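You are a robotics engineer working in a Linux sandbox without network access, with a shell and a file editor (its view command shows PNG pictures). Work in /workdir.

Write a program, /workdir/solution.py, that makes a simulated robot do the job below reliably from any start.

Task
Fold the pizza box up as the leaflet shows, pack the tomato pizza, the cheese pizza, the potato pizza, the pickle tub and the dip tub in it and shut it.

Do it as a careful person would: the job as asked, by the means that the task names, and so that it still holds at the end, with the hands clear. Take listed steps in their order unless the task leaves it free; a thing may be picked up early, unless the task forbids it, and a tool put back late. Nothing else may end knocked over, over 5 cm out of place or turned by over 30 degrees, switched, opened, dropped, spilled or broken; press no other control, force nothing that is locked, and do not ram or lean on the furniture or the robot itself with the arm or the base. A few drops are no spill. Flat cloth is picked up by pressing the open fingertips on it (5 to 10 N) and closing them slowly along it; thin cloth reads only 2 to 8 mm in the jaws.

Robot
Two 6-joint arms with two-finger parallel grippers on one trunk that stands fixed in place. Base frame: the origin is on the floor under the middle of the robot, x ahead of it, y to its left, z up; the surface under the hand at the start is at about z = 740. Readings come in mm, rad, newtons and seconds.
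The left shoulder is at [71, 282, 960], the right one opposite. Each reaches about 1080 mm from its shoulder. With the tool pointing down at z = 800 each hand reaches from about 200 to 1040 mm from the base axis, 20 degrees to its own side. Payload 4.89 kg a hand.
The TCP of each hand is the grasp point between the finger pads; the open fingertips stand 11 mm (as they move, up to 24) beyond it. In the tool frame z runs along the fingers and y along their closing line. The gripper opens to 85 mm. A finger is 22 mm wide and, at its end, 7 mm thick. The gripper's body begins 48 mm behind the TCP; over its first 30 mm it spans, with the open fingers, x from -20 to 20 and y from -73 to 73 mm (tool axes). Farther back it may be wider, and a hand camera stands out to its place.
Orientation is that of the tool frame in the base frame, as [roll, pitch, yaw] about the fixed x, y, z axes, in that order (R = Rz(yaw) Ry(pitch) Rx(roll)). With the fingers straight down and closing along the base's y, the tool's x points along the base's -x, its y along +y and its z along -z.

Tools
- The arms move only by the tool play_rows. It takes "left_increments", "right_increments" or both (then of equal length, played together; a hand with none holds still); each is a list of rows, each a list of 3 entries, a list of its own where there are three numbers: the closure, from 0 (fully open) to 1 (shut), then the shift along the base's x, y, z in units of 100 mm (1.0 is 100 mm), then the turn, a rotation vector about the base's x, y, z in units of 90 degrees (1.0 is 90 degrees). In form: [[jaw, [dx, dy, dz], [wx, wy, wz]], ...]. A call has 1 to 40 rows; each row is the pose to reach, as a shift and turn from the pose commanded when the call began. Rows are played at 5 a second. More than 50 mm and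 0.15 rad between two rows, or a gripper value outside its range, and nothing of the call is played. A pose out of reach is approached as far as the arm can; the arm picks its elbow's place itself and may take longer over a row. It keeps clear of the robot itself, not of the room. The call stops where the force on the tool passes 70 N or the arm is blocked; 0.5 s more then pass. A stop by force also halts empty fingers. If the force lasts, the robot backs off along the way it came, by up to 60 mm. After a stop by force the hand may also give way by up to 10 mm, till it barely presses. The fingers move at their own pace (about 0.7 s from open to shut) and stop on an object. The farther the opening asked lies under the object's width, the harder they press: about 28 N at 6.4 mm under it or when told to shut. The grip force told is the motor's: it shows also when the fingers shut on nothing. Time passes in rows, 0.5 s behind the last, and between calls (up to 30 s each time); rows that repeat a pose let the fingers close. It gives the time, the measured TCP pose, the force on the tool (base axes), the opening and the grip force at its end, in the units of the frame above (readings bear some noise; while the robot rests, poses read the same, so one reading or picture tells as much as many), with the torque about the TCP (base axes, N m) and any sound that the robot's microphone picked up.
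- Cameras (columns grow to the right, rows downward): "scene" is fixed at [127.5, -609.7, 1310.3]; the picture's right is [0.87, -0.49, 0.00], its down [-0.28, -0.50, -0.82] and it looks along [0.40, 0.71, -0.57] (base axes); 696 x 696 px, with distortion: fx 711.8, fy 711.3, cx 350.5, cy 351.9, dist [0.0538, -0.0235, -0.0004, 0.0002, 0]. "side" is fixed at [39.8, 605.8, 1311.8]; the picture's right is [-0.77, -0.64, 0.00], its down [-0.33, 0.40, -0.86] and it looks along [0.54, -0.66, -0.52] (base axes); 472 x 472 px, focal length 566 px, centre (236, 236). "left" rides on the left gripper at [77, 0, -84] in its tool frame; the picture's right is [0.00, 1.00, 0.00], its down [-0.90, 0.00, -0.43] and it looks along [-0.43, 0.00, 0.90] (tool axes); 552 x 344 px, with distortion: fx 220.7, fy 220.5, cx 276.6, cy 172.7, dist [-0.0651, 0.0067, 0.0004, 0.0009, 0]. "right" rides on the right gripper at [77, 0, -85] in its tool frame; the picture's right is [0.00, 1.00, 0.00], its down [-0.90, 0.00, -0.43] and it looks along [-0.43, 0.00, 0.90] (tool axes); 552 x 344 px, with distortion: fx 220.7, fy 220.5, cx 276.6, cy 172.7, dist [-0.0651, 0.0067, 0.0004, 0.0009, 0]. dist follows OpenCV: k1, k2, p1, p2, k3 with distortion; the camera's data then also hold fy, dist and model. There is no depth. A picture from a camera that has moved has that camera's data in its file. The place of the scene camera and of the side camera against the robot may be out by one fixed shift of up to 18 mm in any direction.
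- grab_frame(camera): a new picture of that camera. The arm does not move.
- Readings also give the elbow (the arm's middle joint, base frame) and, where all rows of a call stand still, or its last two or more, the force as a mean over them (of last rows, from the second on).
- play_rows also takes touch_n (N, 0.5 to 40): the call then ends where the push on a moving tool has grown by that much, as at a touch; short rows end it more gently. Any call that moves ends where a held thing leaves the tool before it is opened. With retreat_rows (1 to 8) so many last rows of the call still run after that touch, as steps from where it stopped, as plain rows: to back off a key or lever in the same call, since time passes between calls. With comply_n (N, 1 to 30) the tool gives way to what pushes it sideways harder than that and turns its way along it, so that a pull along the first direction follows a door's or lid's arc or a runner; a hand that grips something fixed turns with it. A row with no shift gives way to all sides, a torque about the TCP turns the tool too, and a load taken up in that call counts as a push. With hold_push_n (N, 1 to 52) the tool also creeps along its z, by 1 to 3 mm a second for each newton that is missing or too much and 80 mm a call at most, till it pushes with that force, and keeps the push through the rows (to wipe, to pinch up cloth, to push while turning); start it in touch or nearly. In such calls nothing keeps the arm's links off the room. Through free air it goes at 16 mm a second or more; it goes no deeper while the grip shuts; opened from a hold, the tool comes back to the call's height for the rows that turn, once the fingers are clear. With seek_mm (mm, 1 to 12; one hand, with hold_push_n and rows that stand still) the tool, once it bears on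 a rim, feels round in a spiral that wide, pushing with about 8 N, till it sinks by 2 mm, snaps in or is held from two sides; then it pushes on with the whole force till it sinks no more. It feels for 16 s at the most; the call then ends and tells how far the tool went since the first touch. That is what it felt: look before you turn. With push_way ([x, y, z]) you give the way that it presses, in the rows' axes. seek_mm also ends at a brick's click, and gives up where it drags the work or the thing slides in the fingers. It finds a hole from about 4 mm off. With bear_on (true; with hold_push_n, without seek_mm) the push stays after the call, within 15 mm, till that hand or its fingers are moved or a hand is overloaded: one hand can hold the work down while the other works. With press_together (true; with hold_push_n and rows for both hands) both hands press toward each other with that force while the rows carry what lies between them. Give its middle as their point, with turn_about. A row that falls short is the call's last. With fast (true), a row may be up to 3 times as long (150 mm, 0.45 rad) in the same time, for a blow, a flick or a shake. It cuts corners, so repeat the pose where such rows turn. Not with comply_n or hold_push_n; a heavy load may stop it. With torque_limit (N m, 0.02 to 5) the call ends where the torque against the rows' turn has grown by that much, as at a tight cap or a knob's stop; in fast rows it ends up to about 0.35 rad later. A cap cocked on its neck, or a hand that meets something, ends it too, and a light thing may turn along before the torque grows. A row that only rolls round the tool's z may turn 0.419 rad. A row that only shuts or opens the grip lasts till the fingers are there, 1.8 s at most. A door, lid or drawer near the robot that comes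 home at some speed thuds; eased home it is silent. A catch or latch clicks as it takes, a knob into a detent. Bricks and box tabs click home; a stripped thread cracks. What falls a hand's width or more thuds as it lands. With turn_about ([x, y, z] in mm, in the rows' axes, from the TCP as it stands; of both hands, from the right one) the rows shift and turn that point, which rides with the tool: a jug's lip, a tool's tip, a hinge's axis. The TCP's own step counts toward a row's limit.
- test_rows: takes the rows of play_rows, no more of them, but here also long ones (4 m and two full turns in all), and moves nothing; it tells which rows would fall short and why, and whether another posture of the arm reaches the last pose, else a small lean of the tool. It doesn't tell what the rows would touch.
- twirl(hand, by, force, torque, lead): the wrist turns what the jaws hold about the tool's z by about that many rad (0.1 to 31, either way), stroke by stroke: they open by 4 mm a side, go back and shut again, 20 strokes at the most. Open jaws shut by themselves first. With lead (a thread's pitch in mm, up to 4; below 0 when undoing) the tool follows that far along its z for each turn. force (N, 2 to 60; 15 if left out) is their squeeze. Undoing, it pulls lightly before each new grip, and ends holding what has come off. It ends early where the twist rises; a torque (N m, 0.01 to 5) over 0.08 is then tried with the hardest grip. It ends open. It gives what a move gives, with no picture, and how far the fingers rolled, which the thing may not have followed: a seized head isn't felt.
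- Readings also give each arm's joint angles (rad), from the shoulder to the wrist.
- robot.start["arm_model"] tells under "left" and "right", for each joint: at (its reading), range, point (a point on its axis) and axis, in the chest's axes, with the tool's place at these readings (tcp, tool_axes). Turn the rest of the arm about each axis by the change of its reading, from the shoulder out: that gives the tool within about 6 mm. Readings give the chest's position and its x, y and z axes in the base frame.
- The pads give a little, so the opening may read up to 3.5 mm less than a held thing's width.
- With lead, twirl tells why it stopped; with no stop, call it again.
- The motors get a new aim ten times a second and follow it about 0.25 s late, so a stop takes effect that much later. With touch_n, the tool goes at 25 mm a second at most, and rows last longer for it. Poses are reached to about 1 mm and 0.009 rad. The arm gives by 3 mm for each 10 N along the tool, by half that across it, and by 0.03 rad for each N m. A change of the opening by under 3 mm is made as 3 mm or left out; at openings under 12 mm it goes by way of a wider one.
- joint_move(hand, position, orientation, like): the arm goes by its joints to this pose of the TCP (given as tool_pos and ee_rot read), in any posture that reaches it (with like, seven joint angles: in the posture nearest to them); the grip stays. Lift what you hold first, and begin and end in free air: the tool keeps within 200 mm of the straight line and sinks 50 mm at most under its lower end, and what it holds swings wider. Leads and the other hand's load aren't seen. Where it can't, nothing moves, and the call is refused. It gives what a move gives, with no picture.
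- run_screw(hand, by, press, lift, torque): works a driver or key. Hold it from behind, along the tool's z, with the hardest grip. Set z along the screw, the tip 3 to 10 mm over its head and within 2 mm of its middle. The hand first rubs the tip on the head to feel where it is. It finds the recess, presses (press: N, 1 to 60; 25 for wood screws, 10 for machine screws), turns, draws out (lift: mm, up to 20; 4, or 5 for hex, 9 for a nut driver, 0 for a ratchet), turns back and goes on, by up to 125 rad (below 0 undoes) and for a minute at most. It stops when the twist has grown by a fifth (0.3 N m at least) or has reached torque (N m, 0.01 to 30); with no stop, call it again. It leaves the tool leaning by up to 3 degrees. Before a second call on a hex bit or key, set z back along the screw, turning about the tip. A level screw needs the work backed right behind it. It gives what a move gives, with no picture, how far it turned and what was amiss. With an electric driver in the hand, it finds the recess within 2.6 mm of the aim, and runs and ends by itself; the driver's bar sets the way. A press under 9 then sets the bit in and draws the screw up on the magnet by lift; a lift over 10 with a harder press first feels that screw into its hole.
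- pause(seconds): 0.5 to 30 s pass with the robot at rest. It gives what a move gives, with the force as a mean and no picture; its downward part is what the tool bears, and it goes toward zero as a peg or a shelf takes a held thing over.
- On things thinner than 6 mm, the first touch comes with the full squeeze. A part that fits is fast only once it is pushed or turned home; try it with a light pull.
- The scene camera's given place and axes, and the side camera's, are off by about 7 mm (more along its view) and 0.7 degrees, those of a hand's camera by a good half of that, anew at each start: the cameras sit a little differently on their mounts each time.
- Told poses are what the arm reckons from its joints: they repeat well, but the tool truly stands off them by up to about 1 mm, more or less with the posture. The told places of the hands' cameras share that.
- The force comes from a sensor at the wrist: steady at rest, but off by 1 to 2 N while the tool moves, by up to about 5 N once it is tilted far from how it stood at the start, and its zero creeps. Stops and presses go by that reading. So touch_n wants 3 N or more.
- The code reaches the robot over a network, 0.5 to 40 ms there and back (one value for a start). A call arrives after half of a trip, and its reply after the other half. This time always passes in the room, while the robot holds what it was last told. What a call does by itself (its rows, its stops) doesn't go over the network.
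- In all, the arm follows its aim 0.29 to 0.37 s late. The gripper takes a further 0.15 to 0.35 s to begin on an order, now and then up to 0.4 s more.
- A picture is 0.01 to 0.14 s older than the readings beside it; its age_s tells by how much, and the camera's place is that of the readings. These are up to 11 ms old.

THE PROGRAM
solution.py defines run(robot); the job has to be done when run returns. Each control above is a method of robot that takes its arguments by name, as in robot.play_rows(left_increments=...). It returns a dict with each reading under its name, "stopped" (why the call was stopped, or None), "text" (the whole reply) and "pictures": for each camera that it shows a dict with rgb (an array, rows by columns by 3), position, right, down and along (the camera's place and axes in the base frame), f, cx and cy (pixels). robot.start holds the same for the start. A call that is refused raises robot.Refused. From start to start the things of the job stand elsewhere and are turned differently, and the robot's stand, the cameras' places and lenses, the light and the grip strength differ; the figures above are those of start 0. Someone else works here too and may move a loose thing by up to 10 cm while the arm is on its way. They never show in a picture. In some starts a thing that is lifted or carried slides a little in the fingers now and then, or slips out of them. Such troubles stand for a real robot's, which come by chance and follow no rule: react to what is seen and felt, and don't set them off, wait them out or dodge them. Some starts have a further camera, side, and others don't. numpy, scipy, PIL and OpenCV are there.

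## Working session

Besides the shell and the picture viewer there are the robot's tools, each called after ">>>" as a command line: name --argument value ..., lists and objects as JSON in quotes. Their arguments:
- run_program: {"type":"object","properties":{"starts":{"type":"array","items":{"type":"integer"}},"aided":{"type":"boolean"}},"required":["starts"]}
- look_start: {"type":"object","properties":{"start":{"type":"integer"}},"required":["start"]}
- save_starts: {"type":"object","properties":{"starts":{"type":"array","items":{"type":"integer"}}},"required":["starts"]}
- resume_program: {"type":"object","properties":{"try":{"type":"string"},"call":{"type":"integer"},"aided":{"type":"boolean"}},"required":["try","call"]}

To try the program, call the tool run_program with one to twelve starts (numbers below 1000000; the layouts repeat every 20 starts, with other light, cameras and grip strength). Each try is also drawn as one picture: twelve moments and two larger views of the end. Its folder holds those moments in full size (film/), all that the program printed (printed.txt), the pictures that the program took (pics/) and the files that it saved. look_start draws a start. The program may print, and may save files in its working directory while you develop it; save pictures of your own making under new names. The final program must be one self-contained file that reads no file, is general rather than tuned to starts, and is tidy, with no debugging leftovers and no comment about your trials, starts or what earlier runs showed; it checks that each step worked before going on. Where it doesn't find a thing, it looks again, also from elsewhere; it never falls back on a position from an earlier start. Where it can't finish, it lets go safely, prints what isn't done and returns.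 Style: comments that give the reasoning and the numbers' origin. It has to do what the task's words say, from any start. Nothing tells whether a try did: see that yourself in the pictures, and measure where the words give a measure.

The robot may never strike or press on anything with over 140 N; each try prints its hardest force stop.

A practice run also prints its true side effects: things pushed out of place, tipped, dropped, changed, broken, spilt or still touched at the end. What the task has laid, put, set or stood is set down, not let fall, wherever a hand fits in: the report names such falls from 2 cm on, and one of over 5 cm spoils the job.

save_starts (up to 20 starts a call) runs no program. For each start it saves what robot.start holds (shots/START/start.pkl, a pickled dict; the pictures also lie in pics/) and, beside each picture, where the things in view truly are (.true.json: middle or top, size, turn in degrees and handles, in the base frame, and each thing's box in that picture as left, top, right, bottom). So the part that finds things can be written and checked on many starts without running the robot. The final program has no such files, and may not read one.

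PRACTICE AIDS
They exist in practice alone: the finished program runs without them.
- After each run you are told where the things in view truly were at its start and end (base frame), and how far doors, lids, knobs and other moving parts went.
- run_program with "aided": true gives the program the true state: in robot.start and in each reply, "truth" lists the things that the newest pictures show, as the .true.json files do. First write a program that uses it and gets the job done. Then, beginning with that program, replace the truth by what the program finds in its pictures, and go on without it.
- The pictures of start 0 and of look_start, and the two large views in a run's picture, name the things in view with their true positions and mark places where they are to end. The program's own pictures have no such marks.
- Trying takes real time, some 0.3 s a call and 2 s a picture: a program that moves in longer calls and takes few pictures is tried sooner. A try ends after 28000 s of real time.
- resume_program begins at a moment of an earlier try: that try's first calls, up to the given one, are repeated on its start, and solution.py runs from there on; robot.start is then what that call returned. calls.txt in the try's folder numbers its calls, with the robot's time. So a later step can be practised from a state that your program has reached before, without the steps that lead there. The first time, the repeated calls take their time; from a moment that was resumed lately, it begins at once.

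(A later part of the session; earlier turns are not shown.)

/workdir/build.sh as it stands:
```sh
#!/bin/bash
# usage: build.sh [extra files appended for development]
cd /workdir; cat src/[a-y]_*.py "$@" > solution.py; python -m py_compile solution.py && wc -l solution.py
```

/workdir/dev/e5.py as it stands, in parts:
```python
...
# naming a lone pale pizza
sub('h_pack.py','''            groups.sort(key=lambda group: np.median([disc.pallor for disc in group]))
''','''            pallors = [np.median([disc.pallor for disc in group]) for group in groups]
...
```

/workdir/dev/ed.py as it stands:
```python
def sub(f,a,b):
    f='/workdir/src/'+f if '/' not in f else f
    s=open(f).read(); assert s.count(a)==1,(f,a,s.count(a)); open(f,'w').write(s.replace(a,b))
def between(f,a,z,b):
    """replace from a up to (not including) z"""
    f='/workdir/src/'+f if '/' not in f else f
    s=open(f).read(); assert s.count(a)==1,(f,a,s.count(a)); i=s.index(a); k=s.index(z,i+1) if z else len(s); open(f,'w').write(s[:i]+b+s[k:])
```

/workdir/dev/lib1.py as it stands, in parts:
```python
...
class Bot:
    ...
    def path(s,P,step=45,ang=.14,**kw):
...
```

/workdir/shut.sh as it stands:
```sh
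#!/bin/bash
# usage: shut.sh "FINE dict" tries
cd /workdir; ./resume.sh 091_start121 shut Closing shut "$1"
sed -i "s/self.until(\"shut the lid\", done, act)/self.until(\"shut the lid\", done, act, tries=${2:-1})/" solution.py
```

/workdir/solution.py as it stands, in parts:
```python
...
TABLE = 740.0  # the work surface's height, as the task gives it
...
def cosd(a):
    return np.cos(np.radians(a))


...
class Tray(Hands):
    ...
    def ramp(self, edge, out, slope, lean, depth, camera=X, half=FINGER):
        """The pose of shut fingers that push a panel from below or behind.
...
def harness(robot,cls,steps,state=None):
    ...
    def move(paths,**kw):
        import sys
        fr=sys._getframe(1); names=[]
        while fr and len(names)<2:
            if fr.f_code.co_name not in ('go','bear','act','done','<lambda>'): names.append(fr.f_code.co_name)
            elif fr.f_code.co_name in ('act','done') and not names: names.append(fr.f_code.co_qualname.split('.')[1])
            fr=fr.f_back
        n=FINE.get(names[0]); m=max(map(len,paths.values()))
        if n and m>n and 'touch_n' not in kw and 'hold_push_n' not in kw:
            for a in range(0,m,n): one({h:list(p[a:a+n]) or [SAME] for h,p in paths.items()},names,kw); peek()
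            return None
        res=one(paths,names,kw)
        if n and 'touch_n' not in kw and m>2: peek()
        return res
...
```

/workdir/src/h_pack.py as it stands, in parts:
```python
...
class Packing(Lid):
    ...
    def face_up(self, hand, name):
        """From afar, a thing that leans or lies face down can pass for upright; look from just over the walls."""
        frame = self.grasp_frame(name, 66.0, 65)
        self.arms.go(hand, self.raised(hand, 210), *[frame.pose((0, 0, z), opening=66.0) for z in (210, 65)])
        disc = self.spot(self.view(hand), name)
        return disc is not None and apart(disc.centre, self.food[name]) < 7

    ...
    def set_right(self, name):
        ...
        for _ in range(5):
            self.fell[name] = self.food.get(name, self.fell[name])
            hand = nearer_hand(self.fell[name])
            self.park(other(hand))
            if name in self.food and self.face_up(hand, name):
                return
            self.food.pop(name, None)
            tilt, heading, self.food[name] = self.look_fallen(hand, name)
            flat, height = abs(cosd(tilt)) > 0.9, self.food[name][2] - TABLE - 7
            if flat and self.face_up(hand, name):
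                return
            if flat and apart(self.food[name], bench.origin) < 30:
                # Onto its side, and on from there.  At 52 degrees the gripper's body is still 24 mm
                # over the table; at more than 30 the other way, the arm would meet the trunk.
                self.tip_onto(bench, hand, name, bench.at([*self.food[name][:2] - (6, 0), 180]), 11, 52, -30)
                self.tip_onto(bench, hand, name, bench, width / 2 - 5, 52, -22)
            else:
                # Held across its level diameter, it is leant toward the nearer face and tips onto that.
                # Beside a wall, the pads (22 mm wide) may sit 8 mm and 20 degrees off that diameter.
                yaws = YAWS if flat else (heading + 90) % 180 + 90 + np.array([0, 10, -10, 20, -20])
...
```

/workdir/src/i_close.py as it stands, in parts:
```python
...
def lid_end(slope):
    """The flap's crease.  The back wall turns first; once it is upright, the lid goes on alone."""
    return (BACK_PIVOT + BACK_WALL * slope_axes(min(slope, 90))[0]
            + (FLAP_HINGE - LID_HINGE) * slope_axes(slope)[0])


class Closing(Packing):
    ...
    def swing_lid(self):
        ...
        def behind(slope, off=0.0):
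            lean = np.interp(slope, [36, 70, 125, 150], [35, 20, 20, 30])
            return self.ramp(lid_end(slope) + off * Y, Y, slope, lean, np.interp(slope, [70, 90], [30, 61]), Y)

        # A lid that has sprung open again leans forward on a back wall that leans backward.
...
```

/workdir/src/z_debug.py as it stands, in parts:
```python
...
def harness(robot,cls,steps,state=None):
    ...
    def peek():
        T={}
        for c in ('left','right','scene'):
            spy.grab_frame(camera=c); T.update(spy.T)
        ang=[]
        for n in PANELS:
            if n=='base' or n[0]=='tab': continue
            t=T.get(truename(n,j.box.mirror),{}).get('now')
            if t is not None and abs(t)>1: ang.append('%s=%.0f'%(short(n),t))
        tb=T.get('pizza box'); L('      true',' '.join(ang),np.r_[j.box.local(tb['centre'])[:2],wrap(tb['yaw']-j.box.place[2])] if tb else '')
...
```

>>> resume_program --try "091_start121" --call 668 --aided true

```text
start 121: the program ran to its end; ended at 1304 s after 71 calls; force stops 0; side effects: none; picture: runs/094_start121/film.png
truly, at the start (base frame, mm): pizza box middle [446.0, 108.0, 741.0], turned -175.0 degrees; tomato pizza middle [715.0, 140.0, 750.0], turned 161.0 degrees; pizza box inside top [446.0, 106.0, 743.0], turned -175.0 degrees; cheese pizza middle [709.0, 32.0, 750.0], turned 150.0 degrees; potato pizza middle [713.0, -93.0, 750.0], turned 161.0 degrees; pickle tub middle [677.0, 241.0, 750.0], turned 35.0 degrees; dip tub middle [715.0, -184.0, 750.0], turned -140.0 degrees; cheese potato price card middle [782.0, 518.0, 781.0], turned -90.0 degrees; card holder middle [781.0, 633.0, 811.0], turned -90.0 degrees; pizza box left lid wing middle [565.0, -114.0, 741.0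], turned to 0.0 degrees (shut 90.0, open 0.0); pizza box lid flap middle [473.0, -225.0, 741.0], turned to 0.0 degrees (shut 90.0, open 0.0); pizza box left front ear middle [547.0, 234.0, 741.0], turned to -0.0 degrees (shut 90.0, open 0.0); slotted block middle [782.0, 575.0, 754.0], turned -90.0 degrees; pizza box lid middle [464.0, -119.0, 741.0], turned to 0.0 degrees (shut 90.0, open 0.0); potato rack middle [602.0, 575.0, 765.0], turned -90.0 degrees; small croquette middle [470.0, -365.0, 759.0], turned -90.0 degrees
truly, at the end (base frame, mm): pizza box middle [446.0, 108.0, 741.0], turned -175.0 degrees; tomato pizza middle [402.0, 101.0, 753.0], turned 166.0 degrees; pizza box inside top [446.0, 106.0, 743.0], turned -175.0 degrees; cheese pizza middle [449.0, 60.0, 753.0], turned 64.0 degrees; potato pizza middle [487.0, 107.0, 753.0], turned 166.0 degrees; pickle tub middle [407.0, 156.0, 753.0], turned 14.0 degrees; dip tub middle [474.0, 160.0, 753.0], turned 32.0 degrees; pizza box wall top middle [438.0, 196.0, 791.0], turned to 86.4 degrees (shut 90.0, open 0.0); pizza box front wall middle [438.0, 199.0, 766.0], turned to 89.4 degrees (shut 90.0, open 0.0); pizza box back wall middle [453.0, 15.0, 766.0], turned to 87.5 degrees (shut 90.0, open 0.0); pizza box lid flap middle [439.0, 188.0, 770.0], turned to 86.8 degrees (shut 90.0, open 0.0); pizza box inner wall middle [439.0, 192.0, 767.0], turned to 92.7 degrees (shut 90.0, open 0.0); pizza box right back ear middle [394.0, 15.0, 766.0], turned to 89.4 degrees (shut 90.0, open 0.0); pizza box lid middle [446.0, 101.0, 790.0], turned to 92.8 degrees (shut 90.0, open 0.0); pizza box right lid wing middle [365.0, 97.0, 771.0], turned to 93.3 degrees (shut 90.0, open 0.0); pizza box right side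 middle [359.0, 101.0, 766.0], turned to 89.9 degrees (shut 90.0, open 0.0)
truly, parts that move: pizza box left lid wing turns from 90 (shut) to 0 (open) degrees: 0 at the start, 0 to 95 on the way, 94.4 at the end; pizza box lid flap turns from 90 (shut) to 0 (open) degrees: 0 at the start, 0 to 102.9 on the way, 86.8 at the end; pizza box left front ear turns from 90 (shut) to 0 (open) degrees: -0 at the start, -0 to -0 on the way, -0 at the end; pizza box lid turns from 90 (shut) to 0 (open) degrees: 0 at the start, 0 to 92.8 on the way, 92.8 at the end; pizza box wall top turns from 90 (shut) to 0 (open) degrees: 87.6 at the start, 86.4 to 87.8 on the way, 86.4 at the end; pizza box inner wall turns from 90 (shut) to 0 (open) degrees: 91.5 at the start, 91.5 to 93.3 on the way, 92.7 at the end; pizza box front wall turns from 90 (shut) to 0 (open) degrees: 89.4 at the start, 89.4 to 89.6 on the way, 89.4 at the end; pizza box left side turns from 90 (shut) to 0 (open) degrees: 89.9 at the start, 89.9 to 89.9 on the way, 89.9 at the end
While trying to shut the lid: injected.
ALL DONE 739 calls
```

```bash
cd /workdir && cut -c1-200 runs/094_start121/log.txt | sed -E 's/front=[0-9/?]+ //; s/top=[0-9/?]+ //; s/inner=[0-9/?]+//; s/ e[NF]f=[0-9/?]+//g' | grep -v get_clear | sed -n 8,70p
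```

```text
675 1206   swing_lid r [  0.2 300.2 218.5] F[0.3 0.4 2.5] w0.0/20.7  
676 1210   swing_lid r [  0.4  48.9 143.8] F[0.2 1.3 2. ] w0.0/15.8  
677 1212   release l [  0.4 -88.4  75.6] F[ 0.4  0.6 -0.6] w31.7/0.0  
678 1216   swing_lid l [   0.8 -200.1  149.7] F[ 0.1  0.4 -0.5] w0.0/17.9  
679 1218   swing_lid r [ 0.7  4.5 99.6] F[-0.4  0.7  3.6] w0.0/15.0  
688 1237   look_shut l [   0.3 -189.9  249.5] F[ 0.2 -0.1  0.1] w85.1/0.0 r [  0.6 189.2 250.1] F[-0.1 -0.2  0.5] w85.1/0.0  
690 1237 SEE [445.  108.7 184.1] err [-0.  -1.3  0.1] n=229 0.87  back=48/46 lid=29/32 flap=58/57 sN=90/? eNb=88/87 wN=94/94 sF=90/? eFb=88/? wF=97/9
691 1243   withdraw r [  0.4 329.8 279.9] F[-0.1  0.3  0.4] w0.0/19.9  
692 1247   look l [ -9.7 -39.7 249.3] F[ 0.2 -0.1  0. ] w85.1/0.1  
693 1247 SEE [444.1 109.6 184.2] err [-0.9 -0.4  0.2] n=206 0.99  back=47/? lid=30/32 flap=57/57 sN=90/90 eNb=88/? wN=93/94 sF=90/90 eFb=88/? wF=93/9
694 1249   clamp l [  0.2 -88.8  63.5] F[0.1 0.2 0.1] w29.9/0.0  
695 1251   clamp l [  0.  -88.7  31.4] F[0.3 0.6 0.2] w29.9/0.1  
696 1253   clamp l [  0.  -88.7  30.6] F[0.2 0.3 0.2] w9.7/24.5  
697 1255   swivel l [  1.1 -84.6  30.4] F[ 0.4 -0.   2.5] w9.7/24.4  
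698 1258   swing_lid r [  0.2 207.  307. ] F[0.6 0.8 1.3] w0.0/19.8  
699 1260   swing_lid r [  0.  206.9 176.7] F[0.1 0.1 1.6] w0.0/20.0  
701 1260       true  lid=32 flap=57 sN=90 wN=94 sF=90 wF=95 [-2.4  0.1  0.2]
702 1262   swing_lid r [  0.5 131.5 171. ] F[ 0.2 -0.   1.3] w0.0/17.8  
704 1262       true  lid=35 flap=57 sN=90 wN=94 sF=90 wF=95 [-2.4  0.1  0.2]
705 1263   swing_lid r [ -0.4  90.1 158.1] F[0.3 0.3 1.3] w0.0/14.5  
707 1263       true  lid=40 flap=57 sN=90 wN=94 sF=90 wF=95 [-2.4  0.1  0.2]
708 1264   swing_lid r [  0.2  61.1 150.9] F[0.4 0.2 1.8] w0.0/14.2  
710 1264       true  lid=44 flap=57 sN=90 wN=94 sF=90 wF=95 [-2.4  0.1  0.2]
711 1265   swing_lid r [  0.3  46.7 144.4] F[0.5 0.8 1.9] w0.0/15.2  
713 1265       true  lid=46 flap=57 sN=90 wN=94 sF=90 wF=95 [-2.4  0.1  0.2]
714 1267   release l [  0.3 -88.9  76.5] F[ 0.3  0.5 -0.1] w31.7/0.1  
715 1271   swing_lid l [  -0.6 -200.2  150.3] F[ 0.6  0.7 -0.6] w0.0/18.9  
716 1272   swing_lid r [  0.3  29.7 132.7] F[0.2 0.4 1.6] w0.0/15.1  
718 1272       true back=83 lid=50 flap=56 sN=90 eNb=89 wN=94 sF=90 eFb=89 wF=95 [-2.4  0.1  0.2]
719 1273   swing_lid r [  0.6  15.  117.1] F[0.1 0.6 2.4] w0.0/20.3  
721 1273       true back=88 lid=53 flap=56 sN=90 eNb=90 wN=94 eFb=90 wF=95 [-2.4  0.1  0.2]
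722 1274   swing_lid r [ 0.1  2.9 99.6] F[0.3 1.5 3.1] w0.0/15.4  
724 1274       true back=90 lid=61 flap=56 sN=90 eNb=90 wN=94 sF=90 wF=95 [-2.4  0.1  0.2]
725 1277   tuck_flap l [ -0.1 -89.4 116.7] F[-1.6 -0.6  0. ] w0.0/15.1  
726 1278   tuck_flap r [  0.3 130.1 115.5] F[-0.2  0.1  0.1] w0.0/20.1  
727 1283   tuck_flap r [ -0.3 129.7  25.4] F[-0.3  0.3  0.6] w0.0/20.4  
728 1284   tuck_flap r [  0.5 104.1  25.1] F[0.2 2.5 0.2] w0.0/15.5  
729 1286   tuck_flap l [ -0.4 -86.5  81.4] F[-0.8 -2.7  1. ] w0.0/15.2  
730 1288   tuck_flap l [ -0.1 -91.6  56.4] F[-0.2 -2.2  0.6] w0.0/15.4  
731 1290   tuck_flap l [  -0.4 -116.1   61. ] F[-0.   0.9 -0.1] w0.0/18.2  
732 1291   tuck_flap l [  -0.1 -116.2  101.5] F[-0.3  0.5 -0.7] w0.0/17.9  
733 1294   tuck_flap r [  0.1 130.4 130.8] F[0.2 0.3 0.2] w0.0/20.0  
734 1296   press_lid l [ -0.2 -62.5  80.6] F[0.5 0.7 0.4] w0.0/18.3  
735 1300   press_lid l [ -0.2 -62.6  51.2] F[-0.1  0.7  0.8] w0.0/14.9  
736 1302   press_lid l [  0.  -62.5 130.1] F[ 0.2  0.1 -0.5] w0.0/19.1  
737 1304   look_shut l [   0.1 -190.3  250.1] F[0.  0.4 0.2] w84.7/0.0 r [  0.2 189.2 250.2] F[0.2 0.1 0.1] w84.7/0.1  
739 1304 SEE [445.1 109.9 184.8] err [-0.9  1.9 -0.2] n=378 0.93  back=84/88 lid=92/93 flap=95/87 sN=90/90 eNb=88/89 wN=93/93 sF=90/? eFb=88/? wF=93/
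```

```bash
cd /workdir && python3 - <<'E'
import sys; sys.path.insert(0,'dev')
from ed import *
sub('i_close.py','''            return self.ramp(lid_end(slope) + off * Y, Y, slope, lean, np.interp(slope, [70, 90], [30, 61]), Y)
''','''            # The table holds the box with only 1 N.  So the fingers push near the lid's end, and once
            # the box is loose they slide down the lid: their friction then presses it onto the table.
            depth = np.interp(slope, [70, 120, 147], [30, 36, 61])
            return self.ramp(lid_end(slope) + off * Y, Y, slope, lean, depth, Y)
''')
sub('h_pack.py','''            flat, height = abs(cosd(tilt)) > 0.9, self.food[name][2] - TABLE - 7
            if flat and self.face_up(hand, name):
                return
''','''            if self.face_up(hand, name):
                return
            flat, height = abs(cosd(tilt)) > 0.9, self.food[name][2] - TABLE - 7
''')
E
./shut.sh "dict(swing_lid=99,release=99)" 1 && sed -i "s/if n and 'touch_n' not in kw and m>2: peek()/if n: peek()/; s/for c in ('left','right','scene'):/for c in ('side','scene'):/" solution.py; grep -E "FALLEN|SPOT|FOUND|slipped" runs/091_start121/log.txt | cut -c1-170 | sed -n 14,75p
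```

```text
1975 solution.py
call 668
321 590 FALLEN pickle tub 0.53 78 3 [-153.5  -65.6   19.7] true [-154.1  -65.8   20. ] 78
344 632 FALLEN pickle tub 0.76 151 -12 [ -13.  -171.2   19.4] true [ -15.9 -172.2   10. ] 0
369 674 FOUND {'tom': array([400.4,  99.3]), 'che': array([446.1,  56.1]), 'pot': array([487.7, 105.7]), 'pic': array([418.6, 234.4]), 'dip': array([ 714.7, -182.6])}
372 683 SPOT pickle tub pickle tub [419.1 234.1] true [420. 236. 750.] box [  15.1 -132.1   10. ] {'tilt': 0}
375 688 SPOT pickle tub pickle tub [418.7 234. ] true [420. 236. 750.] box [  15.1 -132.1   10. ] {'tilt': 0}
377 690 SPOT pickle tub pickle tub [418.6 233.9] true [420. 236. 750.] box [  15.1 -132.1   10. ] {'tilt': 0}
390 712 SPOT pickle tub pickle tub [405.6 153.5] true [407. 155. 753.] box [ 33.4 -52.1  13. ] {'tilt': 0}
394 721 SPOT dip tub dip tub [ 715.4 -182.6] true [ 715. -184.  750.] box [-251.8  306.3   10. ] {'tilt': 0}
396 722 SPOT dip tub dip tub [ 715.7 -182.6] true [ 715. -184.  750.] box [-251.8  306.3   10. ] {'tilt': 0}
430 777 FOUND {'tom': array([400.4,  99.3]), 'che': array([446.1,  56.1]), 'pot': array([487.7, 105.7]), 'pic': array([405.6, 153.5])}
441 797 FALLEN dip tub 0.99 177 15 [-190.6   78.    11.1] true [-191.6   79.1   10. ] 180
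443 803 SPOT dip tub None None true [640.  39. 750.] box [-191.6   79.1   10. ] {'tilt': 180}
478 859 FOUND {'tom': array([400.4,  99.3]), 'che': array([446.1,  56.1]), 'pot': array([487.7, 105.7]), 'pic': array([405.6, 153.5]), 'dip': array([638. ,  46.8])}
481 868 SPOT dip tub None None true [640.  47. 750.] box [-192.    70.7   10. ] {'tilt': 180}
491 881 FALLEN dip tub 0.99 171 9 [-188.2   72.4   13.3] true [-192.    70.7   10. ] 180
493 887 SPOT dip tub None None true [640.  47. 750.] box [-192.    70.7   10. ] {'tilt': 180}
516 926 FALLEN dip tub 0.64 75 237 [ -34.4 -172.    20. ] true [ -38.5 -169.9   10. ] 180
553 991 FOUND {'tom': array([400.4,  99.3]), 'che': array([446.1,  56.1]), 'pot': array([487.7, 105.7]), 'pic': array([405.6, 153.5])}
564 1011 FALLEN dip tub 0.95 174 -9 [  -3.2 -172.3   12.2] true [  -4.7 -172.9   10. ] 180
566 1017 SPOT dip tub None None true [437. 278. 750.] box [  -4.7 -172.9   10. ] {'tilt': 180}
589 1054 FALLEN dip tub 0.66 78 237 [ -34.6 -173.8   19.7] true [ -36.6 -169.8   10. ] 180
612 1097 FALLEN dip tub 0.89 171 -12 [ -32.1 -171.3   13.3] true [ -34.7 -171.9   10. ] 180
614 1103 SPOT dip tub None None true [467. 279. 750.] box [ -34.7 -171.9   10. ] {'tilt': 180}
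648 1159 FALLEN dip tub 1.00 -21 -18 [ -31.8 -169.1   15.8] true [ -32.6 -170.    10. ] 0
650 1165 SPOT dip tub dip tub [464.5 275.8] true [465. 277. 750.] box [ -32.6 -170.    10. ] {'tilt': 0}
653 1169 SPOT dip tub dip tub [464.4 276.2] true [465. 277. 750.] box [ -32.6 -170.    10. ] {'tilt': 0}
655 1170 SPOT dip tub dip tub [465. 276.] true [465. 277. 750.] box [ -32.6 -170.    10. ] {'tilt': 0}
668 1191 SPOT dip tub dip tub [472.5 156.9] true [474. 159. 753.] box [-33.8 -51.7  13. ] {'tilt': 0}
```

>>> resume_program --try "091_start121" --call 668 --aided true

```text
start 121: the program ran to its end; ended at 1248 s after 36 calls; force stops 0; side effects: none; picture: runs/095_start121/film.png
truly, at the start (base frame, mm): pizza box middle [446.0, 108.0, 741.0], turned -175.0 degrees; tomato pizza middle [715.0, 140.0, 750.0], turned 161.0 degrees; pizza box inside top [446.0, 106.0, 743.0], turned -175.0 degrees; cheese pizza middle [709.0, 32.0, 750.0], turned 150.0 degrees; potato pizza middle [713.0, -93.0, 750.0], turned 161.0 degrees; pickle tub middle [677.0, 241.0, 750.0], turned 35.0 degrees; dip tub middle [715.0, -184.0, 750.0], turned -140.0 degrees; cheese potato price card middle [782.0, 518.0, 781.0], turned -90.0 degrees; card holder middle [781.0, 633.0, 811.0], turned -90.0 degrees; pizza box left lid wing middle [565.0, -114.0, 741.0], turned to 0.0 degrees (shut 90.0, open 0.0); pizza box lid flap middle [473.0, -225.0, 741.0], turned to 0.0 degrees (shut 90.0, open 0.0); pizza box left front ear middle [547.0, 234.0, 741.0], turned to -0.0 degrees (shut 90.0, open 0.0); slotted block middle [782.0, 575.0, 754.0], turned -90.0 degrees; pizza box lid middle [464.0, -119.0, 741.0], turned to 0.0 degrees (shut 90.0, open 0.0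); potato rack middle [602.0, 575.0, 765.0], turned -90.0 degrees; small croquette middle [470.0, -365.0, 759.0], turned -90.0 degrees
truly, at the end (base frame, mm): pizza box middle [445.0, 105.0, 741.0], turned -176.0 degrees; tomato pizza middle [402.0, 100.0, 753.0], turned 165.0 degrees; pizza box inside top [446.0, 104.0, 743.0], turned -176.0 degrees; cheese pizza middle [448.0, 57.0, 753.0], turned 64.0 degrees; potato pizza middle [486.0, 105.0, 753.0], turned 165.0 degrees; pickle tub middle [407.0, 155.0, 753.0], turned 14.0 degrees; dip tub middle [474.0, 159.0, 753.0], turned 31.0 degrees; pizza box wall top middle [439.0, 194.0, 791.0], turned to 87.1 degrees (shut 90.0, open 0.0); pizza box front wall middle [439.0, 197.0, 766.0], turned to 89.4 degrees (shut 90.0, open 0.0); pizza box back wall middle [452.0, 13.0, 766.0], turned to 87.5 degrees (shut 90.0, open 0.0); pizza box inner wall middle [440.0, 190.0, 767.0], turned to 92.1 degrees (shut 90.0, open 0.0); pizza box lid flap middle [440.0, 185.0, 768.0], turned to 86.5 degrees (shut 90.0, open 0.0); pizza box right back ear middle [393.0, 13.0, 766.0], turned to 89.4 degrees (shut 90.0, open 0.0); pizza box lid middle [446.0, 98.0, 789.0], turned to 93.2 degrees (shut 90.0, open 0.0); pizza box right lid wing middle [365.0, 96.0, 770.0], turned to 93.3 degrees (shut 90.0, open 0.0); pizza box right side middle [359.0, 99.0, 766.0], turned to 89.9 degrees (shut 90.0, open 0.0)
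truly, parts that move: pizza box left lid wing turns from 90 (shut) to 0 (open) degrees: 0 at the start, 0 to 95 on the way, 94.4 at the end; pizza box lid flap turns from 90 (shut) to 0 (open) degrees: 0 at the start, 0 to 99.5 on the way, 86.5 at the end; pizza box left front ear turns from 90 (shut) to 0 (open) degrees: -0 at the start, -0 to -0 on the way, -0 at the end; pizza box lid turns from 90 (shut) to 0 (open) degrees: 0 at the start, 0 to 93.2 on the way, 93.2 at the end; pizza box wall top turns from 90 (shut) to 0 (open) degrees: 87.6 at the start, 87.1 to 87.8 on the way, 87.1 at the end; pizza box inner wall turns from 90 (shut) to 0 (open) degrees: 91.5 at the start, 91.5 to 92.8 on the way, 92.1 at the end; pizza box front wall turns from 90 (shut) to 0 (open) degrees: 89.4 at the start, 89.4 to 89.5 on the way, 89.4 at the end; pizza box left side turns from 90 (shut) to 0 (open) degrees: 89.9 at the start, 89.9 to 89.9 on the way, 89.9 at the end
ALL DONE 704 calls
```

```bash
cd /workdir && cut -c1-200 runs/095_start121/log.txt | sed -E 's/front=[0-9/?]+ //; s/top=[0-9/?]+ //; s/inner=[0-9/?]+//; s/ e[NF]f=[0-9/?]+//g' | grep -v get_clear | sed -n 8,70p
```

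```text
675 1206   swing_lid r [  0.1 300.1 218.2] F[0.  0.4 2.3] w0.0/20.7  
677 1206       true  lid=4 flap=56 sN=90 eNb=87 sF=90 eFb=86 [-2.2  0.6  0.2]
678 1210   swing_lid r [  0.1  35.7 166.3] F[0.2 0.9 1.8] w0.0/15.8  
680 1210       true  lid=29 flap=56 sN=90 wN=94 sF=90 wF=95 [-2.3 -0.4  0.2]
681 1212   release l [  0.7 -88.3  76. ] F[ 0.6  0.4 -0.1] w31.7/0.0  
683 1212       true  lid=29 flap=56 sN=90 wN=94 sF=90 wF=95 [-1.3 -0.5  0.2]
684 1216   swing_lid l [   0.5 -200.   150.2] F[ 0.1  0.4 -0.4] w0.0/18.8  
686 1216       true back=90 lid=29 flap=56 eNb=90 wN=94 eFb=90 wF=95 [-1.3 -0.5  0.2]
687 1218   swing_lid r [ 0.1  4.5 99.8] F[0.4 0.2 3.9] w0.0/14.8  
689 1218       true back=90 lid=61 flap=56 sN=90 eNb=90 wN=94 sF=90 wF=95 [-1.3 -0.5  0.2]
690 1221   tuck_flap l [  0.1 -89.7 116. ] F[-0.2 -0.3  0.4] w0.0/15.2  
691 1222   tuck_flap r [ -0.  131.6 115.2] F[0.  0.2 0.6] w0.0/20.4  
692 1227   tuck_flap r [ -0.2 131.6  25.6] F[0.2 0.2 1.1] w0.0/20.0  
693 1228   tuck_flap r [  0.3 104.8  25. ] F[-0.1  0.1  0.4] w0.0/20.1  
694 1230   tuck_flap l [  0.9 -86.6  80.6] F[ 0.3 -2.7  1.2] w0.0/15.3  
695 1232   tuck_flap l [  0.6 -91.4  56.2] F[-0.7 -1.7  0.7] w0.0/14.9  
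696 1234   tuck_flap l [   0.1 -115.9   60.9] F[-0.1  0.9 -0.2] w0.0/18.6  
697 1235   tuck_flap l [   0.5 -116.1  100.4] F[-0.1  0.5 -0.8] w0.0/18.2  
698 1238   tuck_flap r [  0.3 131.9 129.8] F[-0.7  0.4 -0.1] w0.0/20.4  
699 1240   press_lid l [  0.2 -61.8  79.8] F[0.2 0.4 0.2] w0.0/18.6  
700 1244   press_lid l [  0.2 -62.2  50.3] F[0.  0.5 0.8] w0.0/14.6  
701 1246   press_lid l [  0.3 -62.1 130.4] F[-0.1  0.1 -0.6] w0.0/18.4  
702 1248   look_shut l [   0.4 -189.3  249.9] F[ 0.5  0.7 -0.5] w85.1/0.0 r [  0.2 191.  250. ] F[ 0.3 -0.   0.6] w85.1/0.0  
704 1248 SEE [445.  106.8 184. ] err [-0.   1.8  0. ] n=400 1.00  back=84/88 lid=91/93 flap=95/86 sN=90/90 eNb=88/89 wN=94/93 sF=90/? eFb=88/? wF=97/
```

```bash
cd /workdir && ./build.sh && python3 -m pyflakes solution.py 2>/dev/null; python3 -c "import ast;ast.parse(open('solution.py').read())" && awk 'length>119' solution.py | wc -l && grep -c "open(" solution.py; rm -rf dev/keep/src_096; cp -r src dev/keep/src_096; cp solution.py dev/keep/solution_096.py; sed -n '/def swing_lid/,/def press_lid/p' solution.py
```

```text
1872 solution.py
0
0
    def swing_lid(self):
        """Push the lid over till it is 28 degrees short of shut; the wings are then inside."""
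        hand, arms = self.lid, self.arms

        def behind(slope, off=0.0):
            lean = np.interp(slope, [36, 70, 125, 150], [35, 20, 20, 30])
            # The table holds the box with only 1 N.  So the fingers push near the lid's end, and once
            # the box is loose they slide down the lid: their friction then presses it onto the table.
            depth = np.interp(slope, [70, 120, 147], [30, 36, 61])
            return self.ramp(lid_end(slope) + off * Y, Y, slope, lean, depth, Y)

        # A lid that has sprung open again leans forward on a back wall that leans backward.
        start = min(self.folds["back"] + self.folds["lid"] - 4, 100)
        entry = behind(start, 28 + 0.8 * max(self.folds["lid"] - 5, 0))
        arms.go(hand, self.raised(hand, 260), (entry[0] + 130 * Z, entry[1], 0.0))
        free = self.force(hand)
        arms.go(hand, (entry[0] + 40 * Z,), entry, *map(behind, np.linspace(start, 120, int((120 - start) / 6))),
                step=30)
        if np.linalg.norm(self.force(hand) - free) > 10:  # it takes 2 N; let loose now, the box would shoot off
            raise Trouble("the lid is caught")
        # From here on the lid presses the box down more than along, and the other hand must give way.
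        self.release()
        arms.go(self.front, self.box.pose((0, -170, 80)), self.box.pose((0, -200, 150), camera=-Y), step=30)
        arms.go(hand, *map(behind, np.linspace(120, 152, 7)[1:]))

    def at_back(self, y, z):
        """Shut fingers that stand behind the box with their narrow side at y."""
        return self.box.pose((0, y + FINGER, z), camera=Y)

    def tuck_flap(self):
        """Steer the flap in behind the front wall, while the other hand keeps the box from sliding."""
        hand, stop, arms = self.front, self.lid, self.arms

        def on_flap(gape, bend, lean, off=0.0):
            along, normal = slope_axes(180 - gape + bend)
            up, ahead = slope_axes(90 + lean)
            return self.box.pose(lid_end(180 - gape) + 19 * along - (CARD / 2 + off) * normal + FINGER * ahead,
                                 -up, -Y)

        arms.go(hand, on_flap(28, 55, 15, 30), on_flap(28, 55, 15, 8), on_flap(27, 63, 15), step=20)
        arms.go(stop, (arms.aim[stop][0] + self.box.axes @ [0, 20, 15],), self.at_back(120, 115), step=30)
        if arms.go(stop, self.at_back(120, 25), step=5, touch_n=8):
            raise Trouble("the lid has sprung back")
        arms.go(stop, self.at_back(BACK_HINGE + CARD / 2, 25), step=6)
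        arms.go(hand, *[on_flap(*step) for step in (
            (25.5, 72, 14), (24, 81, 12), (22, 90, 10), (20, 98, 8), (18, 104, 7), (17, 108, 6))], step=8)
        arms.go(hand, *[on_flap(gape, 92 + gape, 6) for gape in (14, 11, 8.5)], step=5)
        here = arms.aim[hand][0]
        arms.go(hand, (here + self.box.axes @ [0, -10, 0],), (here + self.box.axes @ [0, -25, 5],), step=5)
        arms.go(hand, (here + self.box.axes @ [0, -25, 45],), step=25)
        arms.go(stop, self.at_back(110, 25), self.at_back(120, 130), step=15)

    def press_lid(self, height):
```

>>> run_program --starts '[128,129,130,131,132,133,134,135,136,137,138,139]'

```text
start 128: the program ran to its end; ended at 646 s after 334 calls; force stops 0; side effects: none; picture: runs/096_start128/film.png
truly, at the start (base frame, mm): pizza box middle [503.0, 153.0, 741.0], turned 175.0 degrees; tomato pizza middle [727.0, 132.0, 750.0], turned -112.0 degrees; pizza box inside top [503.0, 151.0, 743.0], turned 175.0 degrees; cheese pizza middle [672.0, 30.0, 750.0], turned 130.0 degrees; potato pizza middle [696.0, -85.0, 750.0], turned 173.0 degrees; pickle tub middle [732.0, 279.0, 750.0], turned 56.0 degrees; dip tub middle [702.0, -190.0, 750.0], turned 122.0 degrees; pizza box front wall middle [513.0, 269.0, 741.0], turned to -0.0 degrees (shut 90.0, open 0.0); pizza box wall top middle [516.0, 297.0, 741.0], turned to -0.0 degrees (shut 90.0, open 0.0); pizza box inner wall middle [518.0, 324.0, 741.0], turned to 0.0 degrees (shut 90.0, open 0.0); pizza box left lid wing middle [584.0, -85.0, 741.0], turned to 0.0 degrees (shut 90.0, open 0.0); pizza box right front ear middle [403.0, 280.0, 741.0], turned to -0.0 degrees (shut 90.0, open 0.0); pizza box lid flap middle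 [474.0, -179.0, 741.0], turned to 0.0 degrees (shut 90.0, open 0.0); pizza box left front ear middle [624.0, 260.0, 741.0], turned to -0.0 degrees (shut 90.0, open 0.0); small croquette middle [470.0, -365.0, 759.0], turned -90.0 degrees; pizza box right side middle [392.0, 163.0, 741.0], turned to 0.0 degrees (shut 90.0, open 0.0)
truly, at the end (base frame, mm): pizza box middle [503.0, 151.0, 741.0], turned 176.0 degrees; tomato pizza middle [461.0, 151.0, 753.0], turned -116.0 degrees; pizza box inside top [503.0, 149.0, 743.0], turned 176.0 degrees; cheese pizza middle [501.0, 103.0, 753.0], turned 36.0 degrees; potato pizza middle [546.0, 145.0, 753.0], turned 169.0 degrees; pickle tub middle [474.0, 204.0, 753.0], turned -38.0 degrees; dip tub middle [540.0, 201.0, 753.0], turned 28.0 degrees; pizza box wall top middle [510.0, 239.0, 791.0], turned to 87.6 degrees (shut 90.0, open 0.0); pizza box back wall middle [496.0, 59.0, 766.0], turned to 87.5 degrees (shut 90.0, open 0.0); pizza box front wall middle [510.0, 243.0, 766.0], turned to 89.4 degrees (shut 90.0, open 0.0); pizza box lid flap middle [509.0, 231.0, 770.0], turned to 86.8 degrees (shut 90.0, open 0.0); pizza box inner wall middle [510.0, 236.0, 767.0], turned to 91.6 degrees (shut 90.0, open 0.0); pizza box right back ear middle [437.0, 67.0, 766.0], turned to 89.4 degrees (shut 90.0, open 0.0); pizza box right front ear middle [453.0, 244.0, 766.0], turned to 89.6 degrees (shut 90.0, open 0.0); pizza box left front ear middle [567.0, 235.0, 766.0], turned to 89.6 degrees (shut 90.0, open 0.0); pizza box left back ear middle [555.0, 58.0, 766.0], turned to 89.4 degrees (shut 90.0, open 0.0)
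truly, parts that move: pizza box front wall turns from 90 (shut) to 0 (open) degrees: -0 at the start, -0.1 to 90.5 on the way, 89.4 at the end; pizza box wall top turns from 90 (shut) to 0 (open) degrees: -0 at the start, -0 to 97.7 on the way, 87.6 at the end; pizza box inner wall turns from 90 (shut) to 0 (open) degrees: 0 at the start, 0 to 109 on the way, 91.6 at the end; pizza box left lid wing turns from 90 (shut) to 0 (open) degrees: 0 at the start, 0 to 172 on the way, 94.9 at the end; pizza box right front ear turns from 90 (shut) to 0 (open) degrees: -0 at the start, -69.6 to 90.3 on the way, 89.6 at the end; pizza box lid flap turns from 90 (shut) to 0 (open) degrees: 0 at the start, -1.3 to 101.5 on the way, 86.8 at the end; pizza box left front ear turns from 90 (shut) to 0 (open) degrees: -0 at the start, -68.2 to 90.7 on the way, 89.6 at the end; pizza box right side turns from 90 (shut) to 0 (open) degrees: 0 at the start, 0 to 158.1 on the way, 89.8 at the end
The box is folded, packed and shut.

start 129: the program ran to its end; ended at 623 s after 343 calls; force stops 0; side effects: none; picture: runs/096_start129/film.png
truly, at the start (base frame, mm): pizza box middle [501.0, 154.0, 741.0], turned 171.0 degrees; tomato pizza middle [749.0, 274.0, 750.0], turned -130.0 degrees; pizza box inside top [501.0, 153.0, 743.0], turned 171.0 degrees; cheese pizza middle [762.0, -55.0, 750.0], turned -179.0 degrees; potato pizza middle [711.0, 175.0, 750.0], turned -134.0 degrees; pickle tub middle [723.0, 94.0, 750.0], turned 0.0 degrees; dip tub middle [668.0, -258.0, 750.0], turned 6.0 degrees; pizza box left lid wing middle [565.0, -89.0, 741.0], turned to 0.0 degrees (shut 90.0, open 0.0); pizza box lid middle [465.0, -70.0, 741.0], turned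 to 0.0 degrees (shut 90.0, open 0.0); pizza box lid flap middle [448.0, -175.0, 741.0], turned to 0.0 degrees (shut 90.0, open 0.0); pizza box left back ear middle [593.0, 22.0, 741.0], turned to 0.0 degrees (shut 90.0, open 0.0); pizza box back wall middle [483.0, 39.0, 741.0], turned to -0.0 degrees (shut 90.0, open 0.0); pizza box right lid wing middle [365.0, -57.0, 741.0], turned to 0.0 degrees (shut 90.0, open 0.0); pizza box front wall middle [520.0, 269.0, 741.0], turned to -0.0 degrees (shut 90.0, open 0.0); pizza box wall top middle [524.0, 297.0, 741.0], turned to 0.0 degrees (shut 90.0, open 0.0); pizza box inner wall middle [529.0, 324.0, 741.0], turned to 0.0 degrees (shut 90.0, open 0.0)
truly, at the end (base frame, mm): pizza box middle [498.0, 154.0, 741.0], turned 172.0 degrees; tomato pizza middle [454.0, 158.0, 753.0], turned -138.0 degrees; pizza box inside top [498.0, 152.0, 743.0], turned 172.0 degrees; cheese pizza middle [493.0, 107.0, 753.0], turned 83.0 degrees; potato pizza middle [540.0, 146.0, 753.0], turned -141.0 degrees; pickle tub middle [474.0, 210.0, 753.0], turned -98.0 degrees; dip tub middle [541.0, 200.0, 753.0], turned -78.0 degrees; pizza box wall top middle [510.0, 242.0, 791.0], turned to 87.8 degrees (shut 90.0, open 0.0); pizza box front wall middle [511.0, 245.0, 766.0], turned to 89.4 degrees (shut 90.0, open 0.0); pizza box back wall middle [486.0, 62.0, 766.0], turned to 87.4 degrees (shut 90.0, open 0.0); pizza box lid flap middle [509.0, 233.0, 769.0], turned to 86.8 degrees (shut 90.0, open 0.0); pizza box inner wall middle [510.0, 238.0, 767.0], turned to 91.4 degrees (shut 90.0, open 0.0); pizza box left front ear middle [567.0, 234.0, 766.0], turned to 89.6 degrees (shut 90.0, open 0.0); pizza box right front ear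 middle [453.0, 249.0, 766.0], turned to 89.6 degrees (shut 90.0, open 0.0); pizza box left back ear middle [545.0, 58.0, 766.0], turned to 89.4 degrees (shut 90.0, open 0.0); pizza box right back ear middle [428.0, 74.0, 766.0], turned to 89.4 degrees (shut 90.0, open 0.0)
truly, parts that move: pizza box left lid wing turns from 90 (shut) to 0 (open) degrees: 0 at the start, 0 to 172 on the way, 93.4 at the end; pizza box lid turns from 90 (shut) to 0 (open) degrees: 0 at the start, -1.5 to 92.9 on the way, 92.9 at the end; pizza box lid flap turns from 90 (shut) to 0 (open) degrees: 0 at the start, -2 to 100.7 on the way, 86.8 at the end; pizza box left back ear turns from 90 (shut) to 0 (open) degrees: 0 at the start, -68.1 to 90 on the way, 89.4 at the end; pizza box back wall turns from 90 (shut) to 0 (open) degrees: -0 at the start, -0 to 90.5 on the way, 87.4 at the end; pizza box right lid wing turns from 90 (shut) to 0 (open) degrees: 0 at the start, 0 to 172 on the way, 93.6 at the end; pizza box front wall turns from 90 (shut) to 0 (open) degrees: -0 at the start, -0.1 to 90.5 on the way, 89.4 at the end; pizza box wall top turns from 90 (shut) to 0 (open) degrees: 0 at the start, 0 to 97.8 on the way, 87.8 at the end
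The box is folded, packed and shut.

start 130: the program ran to its end; ended at 630 s after 334 calls; force stops 0; side effects: none; picture: runs/096_start130/film.png
truly, at the start (base frame, mm): pizza box middle [441.0, 62.0, 741.0], turned 163.0 degrees; tomato pizza middle [674.0, 168.0, 750.0], turned 161.0 degrees; pizza box inside top [441.0, 60.0, 743.0], turned 163.0 degrees; cheese pizza middle [676.0, 74.0, 750.0], turned -86.0 degrees; potato pizza middle [710.0, -73.0, 750.0], turned 166.0 degrees; pickle tub middle [763.0, 280.0, 750.0], turned -35.0 degrees; dip tub middle [590.0, -176.0, 750.0], turned -28.0 degrees; pizza box inner wall middle [492.0, 226.0, 741.0], turned to 0.0 degrees (shut 90.0, open 0.0); pizza box wall top middle [484.0, 200.0, 741.0], turned to -0.0 degrees (shut 90.0, open 0.0); pizza box front wall middle [475.0, 173.0, 741.0], turned to -0.0 degrees (shut 90.0, open 0.0); pizza box left front ear middle [582.0, 142.0, 741.0], turned to -0.0 degrees (shut 90.0, open 0.0); potato rack middle [602.0, 575.0, 765.0], turned -90.0 degrees; pizza box right front ear middle [370.0, 207.0, 741.0], turned to -0.0 degrees (shut 90.0, open 0.0); pizza box left lid wing middle [470.0, -188.0, 741.0], turned to 0.0 degrees (shut 90.0, open 0.0); pizza box left back ear middle [513.0, -81.0, 741.0], turned to 0.0 degrees (shut 90.0, open 0.0); cheese potato price card middle [782.0, 518.0, 781.0], turned -90.0 degrees
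truly, at the end (base frame, mm): pizza box middle [442.0, 62.0, 741.0], turned 175.0 degrees; tomato pizza middle [398.0, 64.0, 753.0], turned 157.0 degrees; pizza box inside top [442.0, 60.0, 743.0], turned 175.0 degrees; cheese pizza middle [437.0, 16.0, 753.0], turned 180.0 degrees; potato pizza middle [484.0, 56.0, 753.0], turned 163.0 degrees; pickle tub middle [413.0, 117.0, 753.0], turned -129.0 degrees; dip tub middle [480.0, 112.0, 753.0], turned -122.0 degrees; pizza box lid flap middle [417.0, -231.0, 855.0], turned to 61.9 degrees (shut 90.0, open 0.0); pizza box left lid wing middle [504.0, -154.0, 817.0], turned to 93.6 degrees (shut 90.0, open 0.0); pizza box right lid wing middle [343.0, -140.0, 817.0], turned to 93.8 degrees (shut 90.0, open 0.0); pizza box lid middle [423.0, -152.0, 798.0], turned to 2.0 degrees (shut 90.0, open 0.0); pizza box wall top middle [449.0, 150.0, 791.0], turned to 87.2 degrees (shut 90.0, open 0.0); pizza box front wall middle [450.0, 154.0, 766.0], turned to 89.4 degrees (shut 90.0, open 0.0); pizza box inner wall middle [449.0, 147.0, 767.0], turned to 91.9 degrees (shut 90.0, open 0.0); pizza box back wall middle [432.0, -52.0, 751.0], turned to 23.3 degrees (shut 90.0, open 0.0); pizza box right back ear middle [375.0, -23.0, 766.0], turned to 85.1 degrees (shut 90.0, open 0.0)
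truly, parts that move: pizza box inner wall turns from 90 (shut) to 0 (open) degrees: 0 at the start, 0 to 107.7 on the way, 91.9 at the end; pizza box wall top turns from 90 (shut) to 0 (open) degrees: -0 at the start, -0 to 97.5 on the way, 87.2 at the end; pizza box front wall turns from 90 (shut) to 0 (open) degrees: -0 at the start, -0.1 to 90.5 on the way, 89.4 at the end; pizza box left front ear turns from 90 (shut) to 0 (open) degrees: -0 at the start, -69.6 to 90.2 on the way, 89.6 at the end; pizza box right front ear turns from 90 (shut) to 0 (open) degrees: -0 at the start, -72 to 90 on the way, 89.6 at the end; pizza box left lid wing turns from 90 (shut) to 0 (open) degrees: 0 at the start, 0 to 172 on the way, 93.6 at the end; pizza box left back ear turns from 90 (shut) to 0 (open) degrees: 0 at the start, -69.5 to 87.2 on the way, 86.7 at the end; pizza box lid turns from 90 (shut) to 0 (open) degrees: 0 at the start, -0.2 to 13.5 on the way, 2 at the end
The box is folded, packed and shut.

start 131: the program ran to its end; ended at 619 s after 330 calls; force stops 0; side effects: none; picture: runs/096_start131/film.png
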